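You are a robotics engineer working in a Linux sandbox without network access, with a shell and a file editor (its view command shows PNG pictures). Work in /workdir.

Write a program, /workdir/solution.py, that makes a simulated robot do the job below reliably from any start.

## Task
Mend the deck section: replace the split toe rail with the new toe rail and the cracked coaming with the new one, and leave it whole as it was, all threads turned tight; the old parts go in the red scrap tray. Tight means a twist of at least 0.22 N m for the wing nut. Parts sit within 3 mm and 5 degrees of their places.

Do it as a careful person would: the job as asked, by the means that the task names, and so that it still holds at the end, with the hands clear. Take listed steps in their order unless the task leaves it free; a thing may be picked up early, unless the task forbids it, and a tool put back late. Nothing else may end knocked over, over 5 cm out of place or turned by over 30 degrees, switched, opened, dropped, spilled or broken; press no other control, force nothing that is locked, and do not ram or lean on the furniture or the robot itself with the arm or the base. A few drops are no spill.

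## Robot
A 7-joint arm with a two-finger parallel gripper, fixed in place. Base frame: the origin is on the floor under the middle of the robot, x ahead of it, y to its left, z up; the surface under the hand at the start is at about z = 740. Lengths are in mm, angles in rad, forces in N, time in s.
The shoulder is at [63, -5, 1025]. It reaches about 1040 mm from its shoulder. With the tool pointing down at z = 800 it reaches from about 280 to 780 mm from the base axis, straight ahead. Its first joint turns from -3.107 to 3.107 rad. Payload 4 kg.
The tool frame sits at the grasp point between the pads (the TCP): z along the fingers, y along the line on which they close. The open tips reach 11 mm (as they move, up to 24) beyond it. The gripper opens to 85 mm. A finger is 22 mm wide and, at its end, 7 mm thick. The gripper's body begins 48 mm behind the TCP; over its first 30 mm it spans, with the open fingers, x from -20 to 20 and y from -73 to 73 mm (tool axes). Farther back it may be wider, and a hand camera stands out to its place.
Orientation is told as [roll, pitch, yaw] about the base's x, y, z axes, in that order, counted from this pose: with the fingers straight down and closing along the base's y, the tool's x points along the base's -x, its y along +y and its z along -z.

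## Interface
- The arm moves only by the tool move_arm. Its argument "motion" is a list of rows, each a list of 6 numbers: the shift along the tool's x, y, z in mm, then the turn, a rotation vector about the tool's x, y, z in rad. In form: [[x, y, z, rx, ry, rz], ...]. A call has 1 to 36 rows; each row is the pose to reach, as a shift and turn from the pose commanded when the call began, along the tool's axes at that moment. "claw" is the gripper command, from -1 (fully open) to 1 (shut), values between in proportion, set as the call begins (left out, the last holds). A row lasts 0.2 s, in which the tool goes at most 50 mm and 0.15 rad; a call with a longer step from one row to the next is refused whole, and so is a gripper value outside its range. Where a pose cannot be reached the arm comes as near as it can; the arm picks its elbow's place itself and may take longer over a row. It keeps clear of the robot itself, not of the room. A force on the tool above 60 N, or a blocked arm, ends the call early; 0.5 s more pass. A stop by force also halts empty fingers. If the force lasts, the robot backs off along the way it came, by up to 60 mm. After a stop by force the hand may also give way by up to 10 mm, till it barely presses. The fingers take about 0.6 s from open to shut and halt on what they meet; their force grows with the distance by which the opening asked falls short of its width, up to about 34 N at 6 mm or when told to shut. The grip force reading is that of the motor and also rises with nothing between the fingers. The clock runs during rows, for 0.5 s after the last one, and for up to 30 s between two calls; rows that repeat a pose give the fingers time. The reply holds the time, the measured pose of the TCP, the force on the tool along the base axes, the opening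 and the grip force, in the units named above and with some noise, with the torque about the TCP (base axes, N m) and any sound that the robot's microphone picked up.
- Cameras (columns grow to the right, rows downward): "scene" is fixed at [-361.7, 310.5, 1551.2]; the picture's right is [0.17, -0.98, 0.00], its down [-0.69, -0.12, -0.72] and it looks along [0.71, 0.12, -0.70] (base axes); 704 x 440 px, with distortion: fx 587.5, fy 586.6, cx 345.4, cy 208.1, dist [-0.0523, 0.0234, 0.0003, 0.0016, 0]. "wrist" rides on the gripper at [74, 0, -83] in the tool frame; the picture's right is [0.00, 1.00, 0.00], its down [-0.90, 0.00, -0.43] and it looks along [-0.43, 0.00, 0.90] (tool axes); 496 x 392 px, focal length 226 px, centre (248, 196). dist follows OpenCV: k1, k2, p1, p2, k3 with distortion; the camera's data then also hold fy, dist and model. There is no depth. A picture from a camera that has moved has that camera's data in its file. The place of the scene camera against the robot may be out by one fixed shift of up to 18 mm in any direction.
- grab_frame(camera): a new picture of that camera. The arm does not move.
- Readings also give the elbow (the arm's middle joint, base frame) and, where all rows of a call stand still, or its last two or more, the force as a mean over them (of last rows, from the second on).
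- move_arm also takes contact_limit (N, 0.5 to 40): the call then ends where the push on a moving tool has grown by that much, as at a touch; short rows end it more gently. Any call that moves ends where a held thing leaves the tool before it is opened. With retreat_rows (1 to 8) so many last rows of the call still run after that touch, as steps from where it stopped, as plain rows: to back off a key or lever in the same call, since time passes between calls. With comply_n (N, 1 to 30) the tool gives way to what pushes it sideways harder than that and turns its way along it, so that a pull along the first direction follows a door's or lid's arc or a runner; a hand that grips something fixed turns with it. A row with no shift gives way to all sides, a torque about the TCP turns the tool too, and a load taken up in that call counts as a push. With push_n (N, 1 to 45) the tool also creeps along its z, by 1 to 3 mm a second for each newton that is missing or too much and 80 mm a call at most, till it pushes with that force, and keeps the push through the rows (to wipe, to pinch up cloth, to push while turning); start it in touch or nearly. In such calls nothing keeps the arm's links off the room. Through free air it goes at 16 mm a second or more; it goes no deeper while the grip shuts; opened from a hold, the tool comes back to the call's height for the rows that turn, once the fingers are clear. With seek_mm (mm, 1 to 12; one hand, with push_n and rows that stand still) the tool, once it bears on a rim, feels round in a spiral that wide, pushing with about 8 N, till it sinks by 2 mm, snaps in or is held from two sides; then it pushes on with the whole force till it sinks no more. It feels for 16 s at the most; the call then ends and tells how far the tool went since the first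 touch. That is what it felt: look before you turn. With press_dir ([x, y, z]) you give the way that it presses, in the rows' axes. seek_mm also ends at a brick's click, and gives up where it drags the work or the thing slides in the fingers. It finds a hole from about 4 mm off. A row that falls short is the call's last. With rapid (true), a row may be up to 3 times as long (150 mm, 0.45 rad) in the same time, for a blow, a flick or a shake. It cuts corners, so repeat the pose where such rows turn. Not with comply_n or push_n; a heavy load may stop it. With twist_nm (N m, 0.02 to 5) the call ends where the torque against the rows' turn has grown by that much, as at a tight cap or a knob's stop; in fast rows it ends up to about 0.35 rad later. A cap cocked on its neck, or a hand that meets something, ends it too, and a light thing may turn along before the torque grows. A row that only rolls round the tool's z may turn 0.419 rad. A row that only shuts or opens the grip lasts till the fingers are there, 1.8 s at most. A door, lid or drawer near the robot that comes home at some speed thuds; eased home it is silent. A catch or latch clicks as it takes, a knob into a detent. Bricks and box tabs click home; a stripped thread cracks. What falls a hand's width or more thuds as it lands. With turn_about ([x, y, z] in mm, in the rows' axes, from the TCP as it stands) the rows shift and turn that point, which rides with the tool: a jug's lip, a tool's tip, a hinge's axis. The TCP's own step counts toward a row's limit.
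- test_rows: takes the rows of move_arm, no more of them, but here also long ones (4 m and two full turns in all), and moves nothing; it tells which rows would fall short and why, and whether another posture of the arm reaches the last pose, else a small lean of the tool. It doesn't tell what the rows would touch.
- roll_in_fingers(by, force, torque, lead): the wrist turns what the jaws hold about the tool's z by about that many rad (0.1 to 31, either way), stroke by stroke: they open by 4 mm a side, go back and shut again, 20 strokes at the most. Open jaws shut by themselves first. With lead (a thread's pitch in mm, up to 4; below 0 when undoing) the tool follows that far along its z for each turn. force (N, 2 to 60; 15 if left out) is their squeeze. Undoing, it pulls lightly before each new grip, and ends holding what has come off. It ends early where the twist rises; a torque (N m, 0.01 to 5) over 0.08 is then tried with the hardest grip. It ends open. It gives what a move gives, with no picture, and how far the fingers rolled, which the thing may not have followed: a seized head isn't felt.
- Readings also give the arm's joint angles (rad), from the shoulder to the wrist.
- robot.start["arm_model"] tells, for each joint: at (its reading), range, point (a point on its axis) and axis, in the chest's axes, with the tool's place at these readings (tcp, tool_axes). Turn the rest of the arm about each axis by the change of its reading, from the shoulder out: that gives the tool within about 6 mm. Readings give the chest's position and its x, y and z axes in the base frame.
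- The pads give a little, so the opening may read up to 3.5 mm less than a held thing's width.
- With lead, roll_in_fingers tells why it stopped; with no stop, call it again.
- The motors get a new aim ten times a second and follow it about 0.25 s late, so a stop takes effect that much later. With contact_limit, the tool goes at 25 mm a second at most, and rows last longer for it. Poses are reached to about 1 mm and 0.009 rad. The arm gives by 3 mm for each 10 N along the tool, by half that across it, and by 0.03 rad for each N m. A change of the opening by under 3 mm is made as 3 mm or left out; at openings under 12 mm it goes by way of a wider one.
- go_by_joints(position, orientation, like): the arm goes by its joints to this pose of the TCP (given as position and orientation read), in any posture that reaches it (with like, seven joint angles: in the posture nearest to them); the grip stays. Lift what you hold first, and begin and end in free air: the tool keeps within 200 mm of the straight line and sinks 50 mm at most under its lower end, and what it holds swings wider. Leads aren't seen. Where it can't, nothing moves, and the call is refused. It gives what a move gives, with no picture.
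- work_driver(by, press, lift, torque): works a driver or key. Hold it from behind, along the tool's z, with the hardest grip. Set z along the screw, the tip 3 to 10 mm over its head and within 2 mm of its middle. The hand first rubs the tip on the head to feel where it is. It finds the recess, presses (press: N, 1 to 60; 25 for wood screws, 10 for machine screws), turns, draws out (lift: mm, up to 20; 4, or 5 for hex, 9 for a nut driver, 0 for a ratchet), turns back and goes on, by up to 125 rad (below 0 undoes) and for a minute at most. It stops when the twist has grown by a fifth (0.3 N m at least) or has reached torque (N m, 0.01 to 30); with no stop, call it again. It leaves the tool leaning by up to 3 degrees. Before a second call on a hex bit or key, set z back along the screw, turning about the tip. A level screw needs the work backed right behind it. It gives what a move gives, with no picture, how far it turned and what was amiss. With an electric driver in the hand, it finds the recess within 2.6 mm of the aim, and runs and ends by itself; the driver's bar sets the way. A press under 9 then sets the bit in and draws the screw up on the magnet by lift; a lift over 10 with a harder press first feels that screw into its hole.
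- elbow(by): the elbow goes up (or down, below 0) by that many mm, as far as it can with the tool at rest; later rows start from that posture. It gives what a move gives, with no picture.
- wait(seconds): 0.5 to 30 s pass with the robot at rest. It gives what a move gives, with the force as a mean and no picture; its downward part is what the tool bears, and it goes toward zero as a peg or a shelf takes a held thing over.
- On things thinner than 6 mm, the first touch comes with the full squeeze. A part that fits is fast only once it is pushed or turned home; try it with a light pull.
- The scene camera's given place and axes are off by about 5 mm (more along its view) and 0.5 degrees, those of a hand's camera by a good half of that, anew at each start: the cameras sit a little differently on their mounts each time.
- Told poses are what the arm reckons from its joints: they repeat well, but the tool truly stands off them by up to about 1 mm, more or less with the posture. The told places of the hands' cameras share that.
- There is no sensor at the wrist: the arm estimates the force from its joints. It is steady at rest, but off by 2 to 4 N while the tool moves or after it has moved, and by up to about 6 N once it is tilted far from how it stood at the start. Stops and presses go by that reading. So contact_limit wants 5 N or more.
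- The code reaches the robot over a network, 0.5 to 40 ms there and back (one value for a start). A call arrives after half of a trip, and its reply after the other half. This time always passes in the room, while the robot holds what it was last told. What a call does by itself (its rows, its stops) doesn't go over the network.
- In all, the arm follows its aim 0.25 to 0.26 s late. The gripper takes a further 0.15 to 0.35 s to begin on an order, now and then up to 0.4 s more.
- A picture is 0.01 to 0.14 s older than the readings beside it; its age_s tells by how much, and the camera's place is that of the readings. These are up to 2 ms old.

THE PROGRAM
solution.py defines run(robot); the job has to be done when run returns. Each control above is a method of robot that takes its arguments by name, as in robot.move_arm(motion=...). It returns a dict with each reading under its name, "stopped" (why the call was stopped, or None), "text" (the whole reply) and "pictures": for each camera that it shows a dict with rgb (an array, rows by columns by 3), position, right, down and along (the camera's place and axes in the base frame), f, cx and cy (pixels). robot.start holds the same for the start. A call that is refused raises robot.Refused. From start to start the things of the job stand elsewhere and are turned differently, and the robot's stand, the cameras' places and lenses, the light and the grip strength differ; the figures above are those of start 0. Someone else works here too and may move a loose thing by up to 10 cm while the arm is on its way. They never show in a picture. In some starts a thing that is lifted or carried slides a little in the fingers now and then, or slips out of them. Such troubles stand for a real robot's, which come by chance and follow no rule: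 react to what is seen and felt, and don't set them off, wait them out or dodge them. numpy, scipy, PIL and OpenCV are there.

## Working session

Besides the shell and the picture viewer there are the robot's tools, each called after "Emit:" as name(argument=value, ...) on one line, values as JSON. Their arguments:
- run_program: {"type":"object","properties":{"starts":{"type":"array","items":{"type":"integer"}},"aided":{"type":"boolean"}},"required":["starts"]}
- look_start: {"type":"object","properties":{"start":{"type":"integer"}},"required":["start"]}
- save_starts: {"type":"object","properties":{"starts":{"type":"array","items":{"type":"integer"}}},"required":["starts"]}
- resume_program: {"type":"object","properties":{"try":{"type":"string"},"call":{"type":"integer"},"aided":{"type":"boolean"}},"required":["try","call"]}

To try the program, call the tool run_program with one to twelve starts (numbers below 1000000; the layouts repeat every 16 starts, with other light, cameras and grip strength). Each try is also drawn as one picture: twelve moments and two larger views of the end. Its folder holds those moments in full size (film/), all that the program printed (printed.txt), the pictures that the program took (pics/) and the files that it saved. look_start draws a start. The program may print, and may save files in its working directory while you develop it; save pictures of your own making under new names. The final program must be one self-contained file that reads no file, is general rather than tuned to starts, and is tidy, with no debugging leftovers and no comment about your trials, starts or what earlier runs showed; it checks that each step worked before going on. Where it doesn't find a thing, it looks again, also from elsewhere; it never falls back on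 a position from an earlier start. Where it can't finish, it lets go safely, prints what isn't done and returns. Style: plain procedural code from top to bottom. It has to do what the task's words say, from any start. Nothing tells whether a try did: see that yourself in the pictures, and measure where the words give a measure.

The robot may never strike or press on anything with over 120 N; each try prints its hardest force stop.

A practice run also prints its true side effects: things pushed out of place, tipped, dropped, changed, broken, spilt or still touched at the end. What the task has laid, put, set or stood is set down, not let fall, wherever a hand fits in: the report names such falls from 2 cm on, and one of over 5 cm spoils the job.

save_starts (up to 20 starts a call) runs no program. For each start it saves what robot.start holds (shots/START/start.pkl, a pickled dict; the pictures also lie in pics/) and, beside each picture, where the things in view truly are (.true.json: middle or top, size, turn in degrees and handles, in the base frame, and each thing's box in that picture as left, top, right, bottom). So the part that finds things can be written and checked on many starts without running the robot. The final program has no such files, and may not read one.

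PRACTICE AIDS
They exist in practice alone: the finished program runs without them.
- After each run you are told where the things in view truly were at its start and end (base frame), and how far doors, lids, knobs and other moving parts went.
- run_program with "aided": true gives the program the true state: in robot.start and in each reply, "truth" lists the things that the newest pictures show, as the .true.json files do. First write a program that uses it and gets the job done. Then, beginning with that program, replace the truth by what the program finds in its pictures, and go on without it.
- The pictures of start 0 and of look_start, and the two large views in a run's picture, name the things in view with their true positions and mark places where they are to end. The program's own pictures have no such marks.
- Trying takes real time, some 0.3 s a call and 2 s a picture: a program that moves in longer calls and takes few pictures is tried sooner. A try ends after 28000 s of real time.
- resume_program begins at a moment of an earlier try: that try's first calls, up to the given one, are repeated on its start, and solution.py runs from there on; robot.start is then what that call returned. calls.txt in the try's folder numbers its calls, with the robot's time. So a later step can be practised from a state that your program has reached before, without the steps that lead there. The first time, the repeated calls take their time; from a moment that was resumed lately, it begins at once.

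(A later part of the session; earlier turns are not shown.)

Emit:
run_program(starts=[178,179,180,181,182,183,184,185,186,187,188,189], aided=false)

```text
start 178: the program ran to its end; ended at 1533 s after 822 calls; force stops 0; side effects: none; picture: runs/070_start178/film.png
truly, at the start (base frame, mm): new toe rail middle [270.0, 567.0, 759.0], turned -160.0 degrees; sheet track middle [401.0, 330.0, 825.0], turned -45.0 degrees; new coaming middle [159.0, 674.0, 782.0], turned 36.0 degrees; coaming cap middle [479.0, 408.0, 872.0], turned -45.0 degrees; wing nut middle [330.0, 401.0, 840.0], turned -45.0 degrees; wing nut middle [472.0, 260.0, 840.0], turned -45.0 degrees; wing nut middle [408.0, 479.0, 888.0], turned -45.0 degrees; wing nut middle [549.0, 337.0, 888.0], turned -45.0 degrees; split toe rail middle [401.0, 330.0, 801.0], turned -45.0 degrees; cracked coaming middle [479.0, 408.0, 824.0], turned -45.0 degrees; red scrap tray top [689.0, 173.0, 744.0], turned -45.0 degrees
truly, at the end (base frame, mm): new toe rail middle [401.0, 331.0, 801.0], turned 135.0 degrees; sheet track middle [400.0, 331.0, 825.0], turned -45.0 degrees; new coaming middle [479.0, 408.0, 824.0], turned -45.0 degrees; coaming cap middle [479.0, 409.0, 872.0], turned -45.0 degrees; wing nut middle [330.0, 401.0, 840.0], turned 76.0 degrees; wing nut middle [472.0, 260.0, 840.0], turned 80.0 degrees; wing nut middle [408.0, 479.0, 888.0], turned 82.0 degrees; wing nut middle [549.0, 337.0, 888.0], turned 81.0 degrees; split toe rail middle [663.0, 198.0, 763.0], turned -135.0 degrees; cracked coaming middle [715.0, 149.0, 786.0], turned -135.0 degrees; red scrap tray top [689.0, 173.0, 744.0], turned -45.0 degrees; red scrap tray middle [689.0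, 173.0, 757.0], turned -45.0 degrees
The deck section is mended.

start 179: the program ran to its end; ended at 1500 s after 822 calls; force stops 0; side effects: none; picture: runs/070_start179/film.png
truly, at the start (base frame, mm): new toe rail middle [260.0, 457.0, 759.0], turned 37.0 degrees; sheet track middle [401.0, 260.0, 825.0], turned -45.0 degrees; new coaming middle [136.0, 624.0, 782.0], turned 57.0 degrees; coaming cap middle [479.0, 337.0, 872.0], turned -45.0 degrees; wing nut middle [330.0, 330.0, 840.0], turned -45.0 degrees; wing nut middle [472.0, 189.0, 840.0], turned -45.0 degrees; wing nut middle [408.0, 408.0, 888.0], turned -45.0 degrees; wing nut middle [549.0, 267.0, 888.0], turned -45.0 degrees; split toe rail middle [401.0, 260.0, 801.0], turned -45.0 degrees; cracked coaming middle [479.0, 337.0, 824.0], turned -45.0 degrees; red scrap tray top [689.0, 103.0, 744.0], turned -45.0 degrees
truly, at the end (base frame, mm): new toe rail middle [401.0, 260.0, 801.0], turned -45.0 degrees; sheet track middle [400.0, 260.0, 825.0], turned -45.0 degrees; new coaming middle [479.0, 337.0, 824.0], turned 135.0 degrees; coaming cap middle [479.0, 338.0, 872.0], turned -45.0 degrees; wing nut middle [330.0, 330.0, 840.0], turned 82.0 degrees; wing nut middle [472.0, 189.0, 840.0], turned -97.0 degrees; wing nut middle [408.0, 408.0, 888.0], turned 78.0 degrees; wing nut middle [549.0, 267.0, 888.0], turned 87.0 degrees; split toe rail middle [664.0, 128.0, 763.0], turned 45.0 degrees; cracked coaming middle [714.0, 77.0, 786.0], turned -135.0 degrees; red scrap tray top [689.0, 103.0, 744.0], turned -45.0 degrees; red scrap tray middle [689.0, 103.0, 757.0], turned -45.0 degrees
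The deck section is mended.

start 180: the program ran to its end; ended at 1537 s after 824 calls; force stops 0; side effects: none; picture: runs/070_start180/film.png
truly, at the start (base frame, mm): new toe rail middle [181.0, 524.0, 759.0], turned -52.0 degrees; sheet track middle [401.0, 401.0, 825.0], turned -45.0 degrees; new coaming middle [302.0, 805.0, 782.0], turned 89.0 degrees; coaming cap middle [479.0, 479.0, 872.0], turned -45.0 degrees; wing nut middle [330.0, 472.0, 840.0], turned -45.0 degrees; wing nut middle [472.0, 330.0, 840.0], turned -45.0 degrees; wing nut middle [408.0, 549.0, 888.0], turned -45.0 degrees; wing nut middle [549.0, 408.0, 888.0], turned -45.0 degrees; split toe rail middle [401.0, 401.0, 801.0], turned -45.0 degrees; cracked coaming middle [479.0, 479.0, 824.0], turned -45.0 degrees; red scrap tray top [689.0, 244.0, 744.0], turned -45.0 degrees
truly, at the end (base frame, mm): new toe rail middle [401.0, 402.0, 801.0], turned -45.0 degrees; sheet track middle [400.0, 401.0, 825.0], turned -45.0 degrees; new coaming middle [479.0, 478.0, 824.0], turned 135.0 degrees; coaming cap middle [479.0, 479.0, 872.0], turned -45.0 degrees; wing nut middle [330.0, 472.0, 840.0], turned 73.0 degrees; wing nut middle [472.0, 330.0, 840.0], turned -102.0 degrees; wing nut middle [408.0, 549.0, 888.0], turned 86.0 degrees; wing nut middle [549.0, 408.0, 888.0], turned -100.0 degrees; split toe rail middle [664.0, 269.0, 763.0], turned -135.0 degrees; cracked coaming middle [715.0, 219.0, 786.0], turned -135.0 degrees; red scrap tray top [689.0, 244.0, 744.0], turned -45.0 degrees; red scrap tray middle [689.0, 244.0, 757.0], turned -45.0 degrees
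The deck section is mended.

start 181: the program ran to its end; ended at 1513 s after 824 calls; force stops 0; side effects: none; picture: runs/070_start181/film.png
truly, at the start (base frame, mm): new toe rail middle [254.0, 566.0, 759.0], turned 43.0 degrees; sheet track middle [401.0, 330.0, 825.0], turned -45.0 degrees; new coaming middle [195.0, 698.0, 782.0], turned 78.0 degrees; coaming cap middle [479.0, 408.0, 872.0], turned -45.0 degrees; wing nut middle [330.0, 401.0, 840.0], turned -45.0 degrees; wing nut middle [472.0, 260.0, 840.0], turned -45.0 degrees; wing nut middle [408.0, 479.0, 888.0], turned -45.0 degrees; wing nut middle [549.0, 337.0, 888.0], turned -45.0 degrees; split toe rail middle [401.0, 330.0, 801.0], turned -45.0 degrees; cracked coaming middle [479.0, 408.0, 824.0], turned -45.0 degrees; red scrap tray top [689.0, 173.0, 744.0], turned -45.0 degrees
truly, at the end (base frame, mm): new toe rail middle [401.0, 331.0, 801.0], turned -45.0 degrees; sheet track middle [402.0, 330.0, 825.0], turned -45.0 degrees; new coaming middle [479.0, 407.0, 824.0], turned 135.0 degrees; coaming cap middle [479.0, 408.0, 872.0], turned -45.0 degrees; wing nut middle [330.0, 401.0, 840.0], turned 75.0 degrees; wing nut middle [472.0, 260.0, 840.0], turned 82.0 degrees; wing nut middle [408.0, 479.0, 888.0], turned 83.0 degrees; wing nut middle [549.0, 337.0, 888.0], turned 94.0 degrees; split toe rail middle [665.0, 199.0, 763.0], turned -135.0 degrees; cracked coaming middle [716.0, 149.0, 786.0], turned -135.0 degrees; red scrap tray top [689.0, 173.0, 744.0], turned -45.0 degrees; red scrap tray middle [689.0, 173.0, 757.0], turned -45.0 degrees
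The deck section is mended.

start 182: the program ran to its end; ended at 1626 s after 886 calls; force stops 0; side effects: none; picture: runs/070_start182/film.png
truly, at the start (base frame, mm): new toe rail middle [247.0, 580.0, 759.0], turned 31.0 degrees; sheet track middle [401.0, 330.0, 825.0], turned -45.0 degrees; new coaming middle [274.0, 756.0, 782.0], turned 50.0 degrees; coaming cap middle [479.0, 408.0, 872.0], turned -45.0 degrees; wing nut middle [330.0, 401.0, 840.0], turned -45.0 degrees; wing nut middle [472.0, 260.0, 840.0], turned -45.0 degrees; wing nut middle [408.0, 479.0, 888.0], turned -45.0 degrees; wing nut middle [549.0, 337.0, 888.0], turned -45.0 degrees; split toe rail middle [401.0, 330.0, 801.0], turned -45.0 degrees; cracked coaming middle [479.0, 408.0, 824.0], turned -45.0 degrees; red scrap tray top [689.0, 173.0, 744.0], turned -45.0 degrees
truly, at the end (base frame, mm): new toe rail middle [401.0, 331.0, 801.0], turned -45.0 degrees; sheet track middle [402.0, 330.0, 825.0], turned -45.0 degrees; new coaming middle [480.0, 408.0, 824.0], turned 135.0 degrees; coaming cap middle [479.0, 408.0, 872.0], turned -45.0 degrees; wing nut middle [330.0, 401.0, 840.0], turned 80.0 degrees; wing nut middle [472.0, 260.0, 840.0], turned -92.0 degrees; wing nut middle [408.0, 479.0, 888.0], turned -88.0 degrees; wing nut middle [549.0, 337.0, 888.0], turned 89.0 degrees; split toe rail middle [666.0, 196.0, 763.0], turned -135.0 degrees; cracked coaming middle [715.0, 149.0, 786.0], turned -135.0 degrees; red scrap tray top [689.0, 173.0, 744.0], turned -45.0 degrees; red scrap tray middle [689.0, 173.0, 757.0], turned -45.0 degrees
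Trouble: the wing nut 4 slipped out of the fingers.
The deck section is mended.

start 183: the program ran to its end; ended at 1512 s after 827 calls; force stops 0; side effects: none; picture: runs/070_start183/film.png
truly, at the start (base frame, mm): new toe rail middle [358.0, 515.0, 759.0], turned 23.0 degrees; sheet track middle [472.0, 260.0, 825.0], turned -45.0 degrees; new coaming middle [208.0, 603.0, 782.0], turned -156.0 degrees; coaming cap middle [549.0, 337.0, 872.0], turned -45.0 degrees; wing nut middle [401.0, 330.0, 840.0], turned -45.0 degrees; wing nut middle [542.0, 189.0, 840.0], turned -45.0 degrees; wing nut middle [479.0, 408.0, 888.0], turned -45.0 degrees; wing nut middle [620.0, 267.0, 888.0], turned -45.0 degrees; split toe rail middle [472.0, 260.0, 801.0], turned -45.0 degrees; cracked coaming middle [549.0, 337.0, 824.0], turned -45.0 degrees; red scrap tray top [760.0, 103.0, 744.0], turned -45.0 degrees
truly, at the end (base frame, mm): new toe rail middle [472.0, 260.0, 801.0], turned -45.0 degrees; sheet track middle [472.0, 260.0, 825.0], turned -45.0 degrees; new coaming middle [550.0, 337.0, 824.0], turned 135.0 degrees; coaming cap middle [550.0, 338.0, 872.0], turned -45.0 degrees; wing nut middle [401.0, 330.0, 840.0], turned 85.0 degrees; wing nut middle [542.0, 189.0, 840.0], turned -90.0 degrees; wing nut middle [479.0, 408.0, 888.0], turned 79.0 degrees; wing nut middle [620.0, 267.0, 888.0], turned 85.0 degrees; split toe rail middle [734.0, 128.0, 763.0], turned 45.0 degrees; cracked coaming middle [786.0, 78.0, 786.0], turned 45.0 degrees; red scrap tray top [760.0, 103.0, 744.0], turned -45.0 degrees
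The deck section is mended.

start 184: the program ran to its end; ended at 1505 s after 823 calls; force stops 0; side effects: none; picture: runs/070_start184/film.png
truly, at the start (base frame, mm): new toe rail middle [325.0, 671.0, 759.0], turned 38.0 degrees; sheet track middle [366.0, 366.0, 825.0], turned -45.0 degrees; new coaming middle [218.0, 755.0, 782.0], turned 23.0 degrees; coaming cap middle [443.0, 443.0, 872.0], turned -45.0 degrees; wing nut middle [295.0, 436.0, 840.0], turned -45.0 degrees; wing nut middle [436.0, 295.0, 840.0], turned -45.0 degrees; wing nut middle [373.0, 514.0, 888.0], turned -45.0 degrees; wing nut middle [514.0, 373.0, 888.0], turned -45.0 degrees; split toe rail middle [366.0, 366.0, 801.0], turned -45.0 degrees; cracked coaming middle [443.0, 443.0, 824.0], turned -45.0 degrees; red scrap tray top [654.0, 209.0, 744.0], turned -45.0 degrees
truly, at the end (base frame, mm): new toe rail middle [366.0, 366.0, 801.0], turned -45.0 degrees; sheet track middle [366.0, 366.0, 825.0], turned -45.0 degrees; new coaming middle [443.0, 444.0, 824.0], turned -45.0 degrees; coaming cap middle [444.0, 444.0, 872.0], turned -45.0 degrees; wing nut middle [295.0, 436.0, 840.0], turned 83.0 degrees; wing nut middle [436.0, 295.0, 840.0], turned 90.0 degrees; wing nut middle [373.0, 514.0, 888.0], turned 85.0 degrees; wing nut middle [514.0, 373.0, 888.0], turned 90.0 degrees; split toe rail middle [628.0, 233.0, 763.0], turned -135.0 degrees; cracked coaming middle [680.0, 183.0, 786.0], turned -135.0 degrees; red scrap tray top [654.0, 209.0, 744.0], turned -45.0 degrees; red scrap tray middle [654.0, 209.0, 757.0], turned -45.0 degrees
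The deck section is mended.

start 185: the program ran to its end; ended at 1533 s after 820 calls; force stops 0; side effects: none; picture: runs/070_start185/film.png
truly, at the start (base frame, mm): new toe rail middle [406.0, 532.0, 759.0], turned 44.0 degrees; sheet track middle [507.0, 295.0, 825.0], turned -45.0 degrees; new coaming middle [350.0, 617.0, 782.0], turned -135.0 degrees; coaming cap middle [585.0, 373.0, 872.0], turned -45.0 degrees; wing nut middle [436.0, 366.0, 840.0], turned -45.0 degrees; wing nut middle [578.0, 224.0, 840.0], turned -45.0 degrees; wing nut middle [514.0, 443.0, 888.0], turned -45.0 degrees; wing nut middle [655.0, 302.0, 888.0], turned -45.0 degrees; split toe rail middle [507.0, 295.0, 801.0], turned -45.0 degrees; cracked coaming middle [585.0, 373.0, 824.0], turned -45.0 degrees; red scrap tray top [795.0, 138.0, 744.0], turned -45.0 degrees
truly, at the end (base frame, mm): new toe rail middle [507.0, 295.0, 801.0], turned -45.0 degrees; sheet track middle [506.0, 296.0, 825.0], turned -45.0 degrees; new coaming middle [584.0, 373.0, 824.0], turned 135.0 degrees; coaming cap middle [584.0, 373.0, 872.0], turned -45.0 degrees; wing nut middle [436.0, 366.0, 840.0], turned 80.0 degrees; wing nut middle [578.0, 224.0, 840.0], turned 85.0 degrees; wing nut middle [514.0, 443.0, 888.0], turned 82.0 degrees; wing nut middle [655.0, 302.0, 888.0], turned 88.0 degrees; split toe rail middle [770.0, 162.0, 763.0], turned 45.0 degrees; cracked coaming middle [822.0, 113.0, 786.0], turned 45.0 degrees; red scrap tray top [796.0, 138.0, 744.0], turned -45.0 degrees
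The deck section is mended.

start 186: the program ran to its end; ended at 1512 s after 829 calls; force stops 0; side effects: none; picture: runs/070_start186/film.png
truly, at the start (base frame, mm): new toe rail middle [200.0, 607.0, 759.0], turned 55.0 degrees; sheet track middle [330.0, 401.0, 825.0], turned -45.0 degrees; new coaming middle [175.0, 765.0, 782.0], turned 54.0 degrees; coaming cap middle [408.0, 479.0, 872.0], turned -45.0 degrees; wing nut middle [260.0, 472.0, 840.0], turned -45.0 degrees; wing nut middle [401.0, 330.0, 840.0], turned -45.0 degrees; wing nut middle [337.0, 549.0, 888.0], turned -45.0 degrees; wing nut middle [479.0, 408.0, 888.0], turned -45.0 degrees; split toe rail middle [330.0, 401.0, 801.0], turned -45.0 degrees; cracked coaming middle [408.0, 479.0, 824.0], turned -45.0 degrees; red scrap tray top [619.0, 244.0, 744.0], turned -45.0 degrees
truly, at the end (base frame, mm): new toe rail middle [330.0, 402.0, 801.0], turned 135.0 degrees; sheet track middle [330.0, 401.0, 825.0], turned -45.0 degrees; new coaming middle [409.0, 478.0, 824.0], turned 135.0 degrees; coaming cap middle [409.0, 479.0, 872.0], turned -45.0 degrees; wing nut middle [260.0, 472.0, 840.0], turned 82.0 degrees; wing nut middle [401.0, 330.0, 840.0], turned -95.0 degrees; wing nut middle [337.0, 549.0, 888.0], turned 84.0 degrees; wing nut middle [479.0, 408.0, 888.0], turned -90.0 degrees; split toe rail middle [594.0, 269.0, 763.0], turned -135.0 degrees; cracked coaming middle [644.0, 219.0, 786.0], turned -135.0 degrees; red scrap tray top [619.0, 244.0, 744.0], turned -45.0 degrees; red scrap tray middle [619.0, 244.0, 757.0], turned -45.0 degrees
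The deck section is mended.

start 187: the program ran to its end; ended at 1696 s after 929 calls; force stops 0; side effects: none; picture: runs/070_start187/film.png
truly, at the start (base frame, mm): new toe rail middle [371.0, 610.0, 759.0], turned 37.0 degrees; sheet track middle [436.0, 366.0, 825.0], turned -45.0 degrees; new coaming middle [221.0, 778.0, 782.0], turned -72.0 degrees; coaming cap middle [514.0, 443.0, 872.0], turned -45.0 degrees; wing nut middle [366.0, 436.0, 840.0], turned -45.0 degrees; wing nut middle [507.0, 295.0, 840.0], turned -45.0 degrees; wing nut middle [443.0, 514.0, 888.0], turned -45.0 degrees; wing nut middle [585.0, 373.0, 888.0], turned -45.0 degrees; split toe rail middle [436.0, 366.0, 801.0], turned -45.0 degrees; cracked coaming middle [514.0, 443.0, 824.0], turned -45.0 degrees; red scrap tray top [725.0, 209.0, 744.0], turned -45.0 degrees
truly, at the end (base frame, mm): new toe rail middle [437.0, 366.0, 801.0], turned -45.0 degrees; sheet track middle [436.0, 366.0, 825.0], turned -45.0 degrees; new coaming middle [515.0, 443.0, 824.0], turned -45.0 degrees; coaming cap middle [514.0, 444.0, 872.0], turned -45.0 degrees; wing nut middle [366.0, 436.0, 840.0], turned 82.0 degrees; wing nut middle [507.0, 295.0, 840.0], turned -102.0 degrees; wing nut middle [443.0, 514.0, 888.0], turned 90.0 degrees; wing nut middle [585.0, 373.0, 888.0], turned 85.0 degrees; split toe rail middle [700.0, 235.0, 763.0], turned -135.0 degrees; cracked coaming middle [751.0, 184.0, 786.0], turned -135.0 degrees; red scrap tray top [725.0, 209.0, 744.0], turned -45.0 degrees; red scrap tray middle [725.0, 209.0, 757.0], turned -45.0 degrees
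Trouble: the wing nut 4 slipped out of the fingers.
The deck section is mended.

start 188: the program ran to its end; ended at 1504 s after 821 calls; force stops 0; side effects: none; picture: runs/070_start188/film.png
truly, at the start (base frame, mm): new toe rail middle [373.0, 539.0, 759.0], turned 50.0 degrees; sheet track middle [401.0, 260.0, 825.0], turned -45.0 degrees; new coaming middle [231.0, 674.0, 782.0], turned -174.0 degrees; coaming cap middle [479.0, 337.0, 872.0], turned -45.0 degrees; wing nut middle [330.0, 330.0, 840.0], turned -45.0 degrees; wing nut middle [472.0, 189.0, 840.0], turned -45.0 degrees; wing nut middle [408.0, 408.0, 888.0], turned -45.0 degrees; wing nut middle [549.0, 267.0, 888.0], turned -45.0 degrees; split toe rail middle [401.0, 260.0, 801.0], turned -45.0 degrees; cracked coaming middle [479.0, 337.0, 824.0], turned -45.0 degrees; red scrap tray top [689.0, 103.0, 744.0], turned -45.0 degrees
truly, at the end (base frame, mm): new toe rail middle [401.0, 260.0, 801.0], turned -45.0 degrees; sheet track middle [400.0, 260.0, 825.0], turned -45.0 degrees; new coaming middle [479.0, 338.0, 824.0], turned 135.0 degrees; coaming cap middle [478.0, 338.0, 872.0], turned -45.0 degrees; wing nut middle [330.0, 330.0, 840.0], turned 79.0 degrees; wing nut middle [472.0, 189.0, 840.0], turned -92.0 degrees; wing nut middle [408.0, 408.0, 888.0], turned 83.0 degrees; wing nut middle [549.0, 267.0, 888.0], turned 82.0 degrees; split toe rail middle [664.0, 128.0, 763.0], turned 45.0 degrees; cracked coaming middle [714.0, 77.0, 786.0], turned -135.0 degrees; red scrap tray top [689.0, 103.0, 744.0], turned -45.0 degrees; red scrap tray middle [689.0, 103.0, 757.0], turned -45.0 degrees
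The deck section is mended.

start 189: the program ran to its end; ended at 1513 s after 822 calls; force stops 0; side effects: none; picture: runs/070_start189/film.png
truly, at the start (base frame, mm): new toe rail middle [336.0, 603.0, 759.0], turned -136.0 degrees; sheet track middle [401.0, 330.0, 825.0], turned -45.0 degrees; new coaming middle [246.0, 697.0, 782.0], turned 61.0 degrees; coaming cap middle [479.0, 408.0, 872.0], turned -45.0 degrees; wing nut middle [330.0, 401.0, 840.0], turned -45.0 degrees; wing nut middle [472.0, 260.0, 840.0], turned -45.0 degrees; wing nut middle [408.0, 479.0, 888.0], turned -45.0 degrees; wing nut middle [549.0, 337.0, 888.0], turned -45.0 degrees; split toe rail middle [401.0, 330.0, 801.0], turned -45.0 degrees; cracked coaming middle [479.0, 408.0, 824.0], turned -45.0 degrees; red scrap tray top [689.0, 173.0, 744.0], turned -45.0 degrees
truly, at the end (base frame, mm): new toe rail middle [401.0, 331.0, 801.0], turned 135.0 degrees; sheet track middle [401.0, 330.0, 825.0], turned -45.0 degrees; new coaming middle [480.0, 408.0, 824.0], turned 135.0 degrees; coaming cap middle [479.0, 408.0, 872.0], turned -45.0 degrees; wing nut middle [330.0, 401.0, 840.0], turned 76.0 degrees; wing nut middle [472.0, 260.0, 840.0], turned 76.0 degrees; wing nut middle [408.0, 479.0, 888.0], turned 86.0 degrees; wing nut middle [549.0, 337.0, 888.0], turned 75.0 degrees; split toe rail middle [664.0, 199.0, 763.0], turned -135.0 degrees; cracked coaming middle [714.0, 148.0, 786.0], turned -135.0 degrees; red scrap tray top [689.0, 173.0, 744.0], turned -45.0 degrees; red scrap tray middle [689.0, 173.0, 757.0], turned -45.0 degrees
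The deck section is mended.
```

View /workdir/runs/070_start187/film.png

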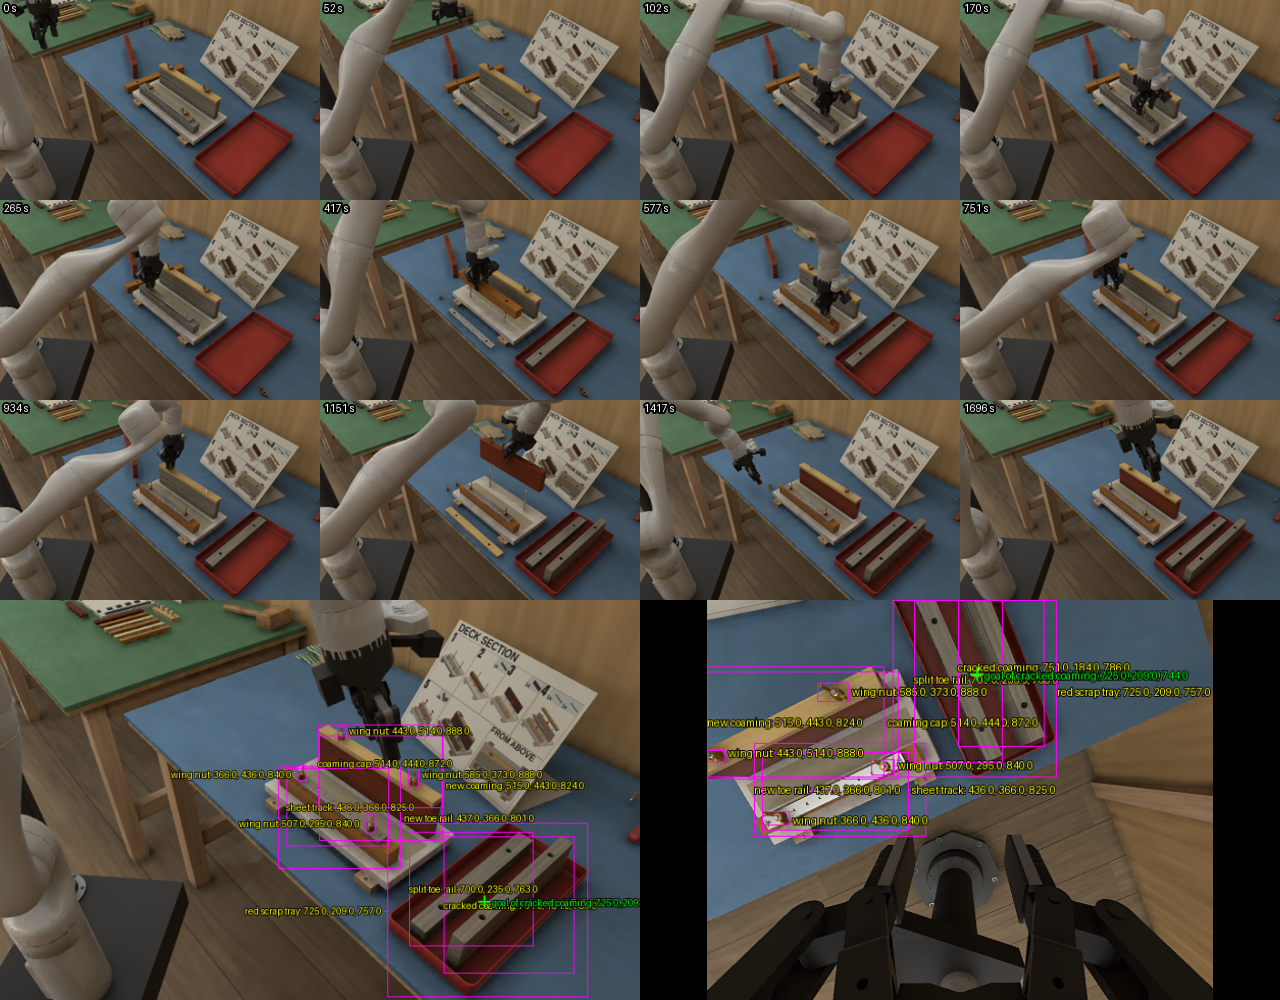

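```bash
cd /workdir && cmp solution.py /tmp/final_v7.py && cmp solution.py runs/070_start189/solution.py && cmp solution.py runs/069_start166/solution.py && echo same; grep -H Trouble runs/069_*/printed.txt runs/070_*/printed.txt; grep -L "is mended" runs/069_*/printed.txt runs/070_*/printed.txt; grep -n -E "^import|^from" solution.py
```

```text
same
runs/069_start166/printed.txt:Trouble: the coaming cap slipped out of the fingers.
runs/069_start172/printed.txt:Trouble: the split toe rail slipped out of the fingers.
runs/069_start173/printed.txt:Trouble: the coaming cap is not where it seemed to be.
runs/069_start174/printed.txt:Trouble: the wing nut 2 slipped out of the fingers.
runs/069_start174/printed.txt:Trouble: the wing nut 2 slipped out of the fingers.
runs/069_start174/printed.txt:Trouble: the wing nut 2 is not where it seemed to be.
runs/069_start175/printed.txt:Trouble: the new toe rail is not where it seemed to be.
runs/069_start177/printed.txt:Trouble: the wing nut 2 slipped out of the fingers.
runs/069_start177/printed.txt:Trouble: the wing nut 3 slipped out of the fingers.
runs/070_start182/printed.txt:Trouble: the wing nut 4 slipped out of the fingers.
runs/070_start187/printed.txt:Trouble: the wing nut 4 slipped out of the fingers.
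6:import functools
7:import itertools
9:import cv2
10:import numpy as np
11:from scipy.ndimage import maximum_filter1d
12:from scipy.spatial.transform import Rotation
```

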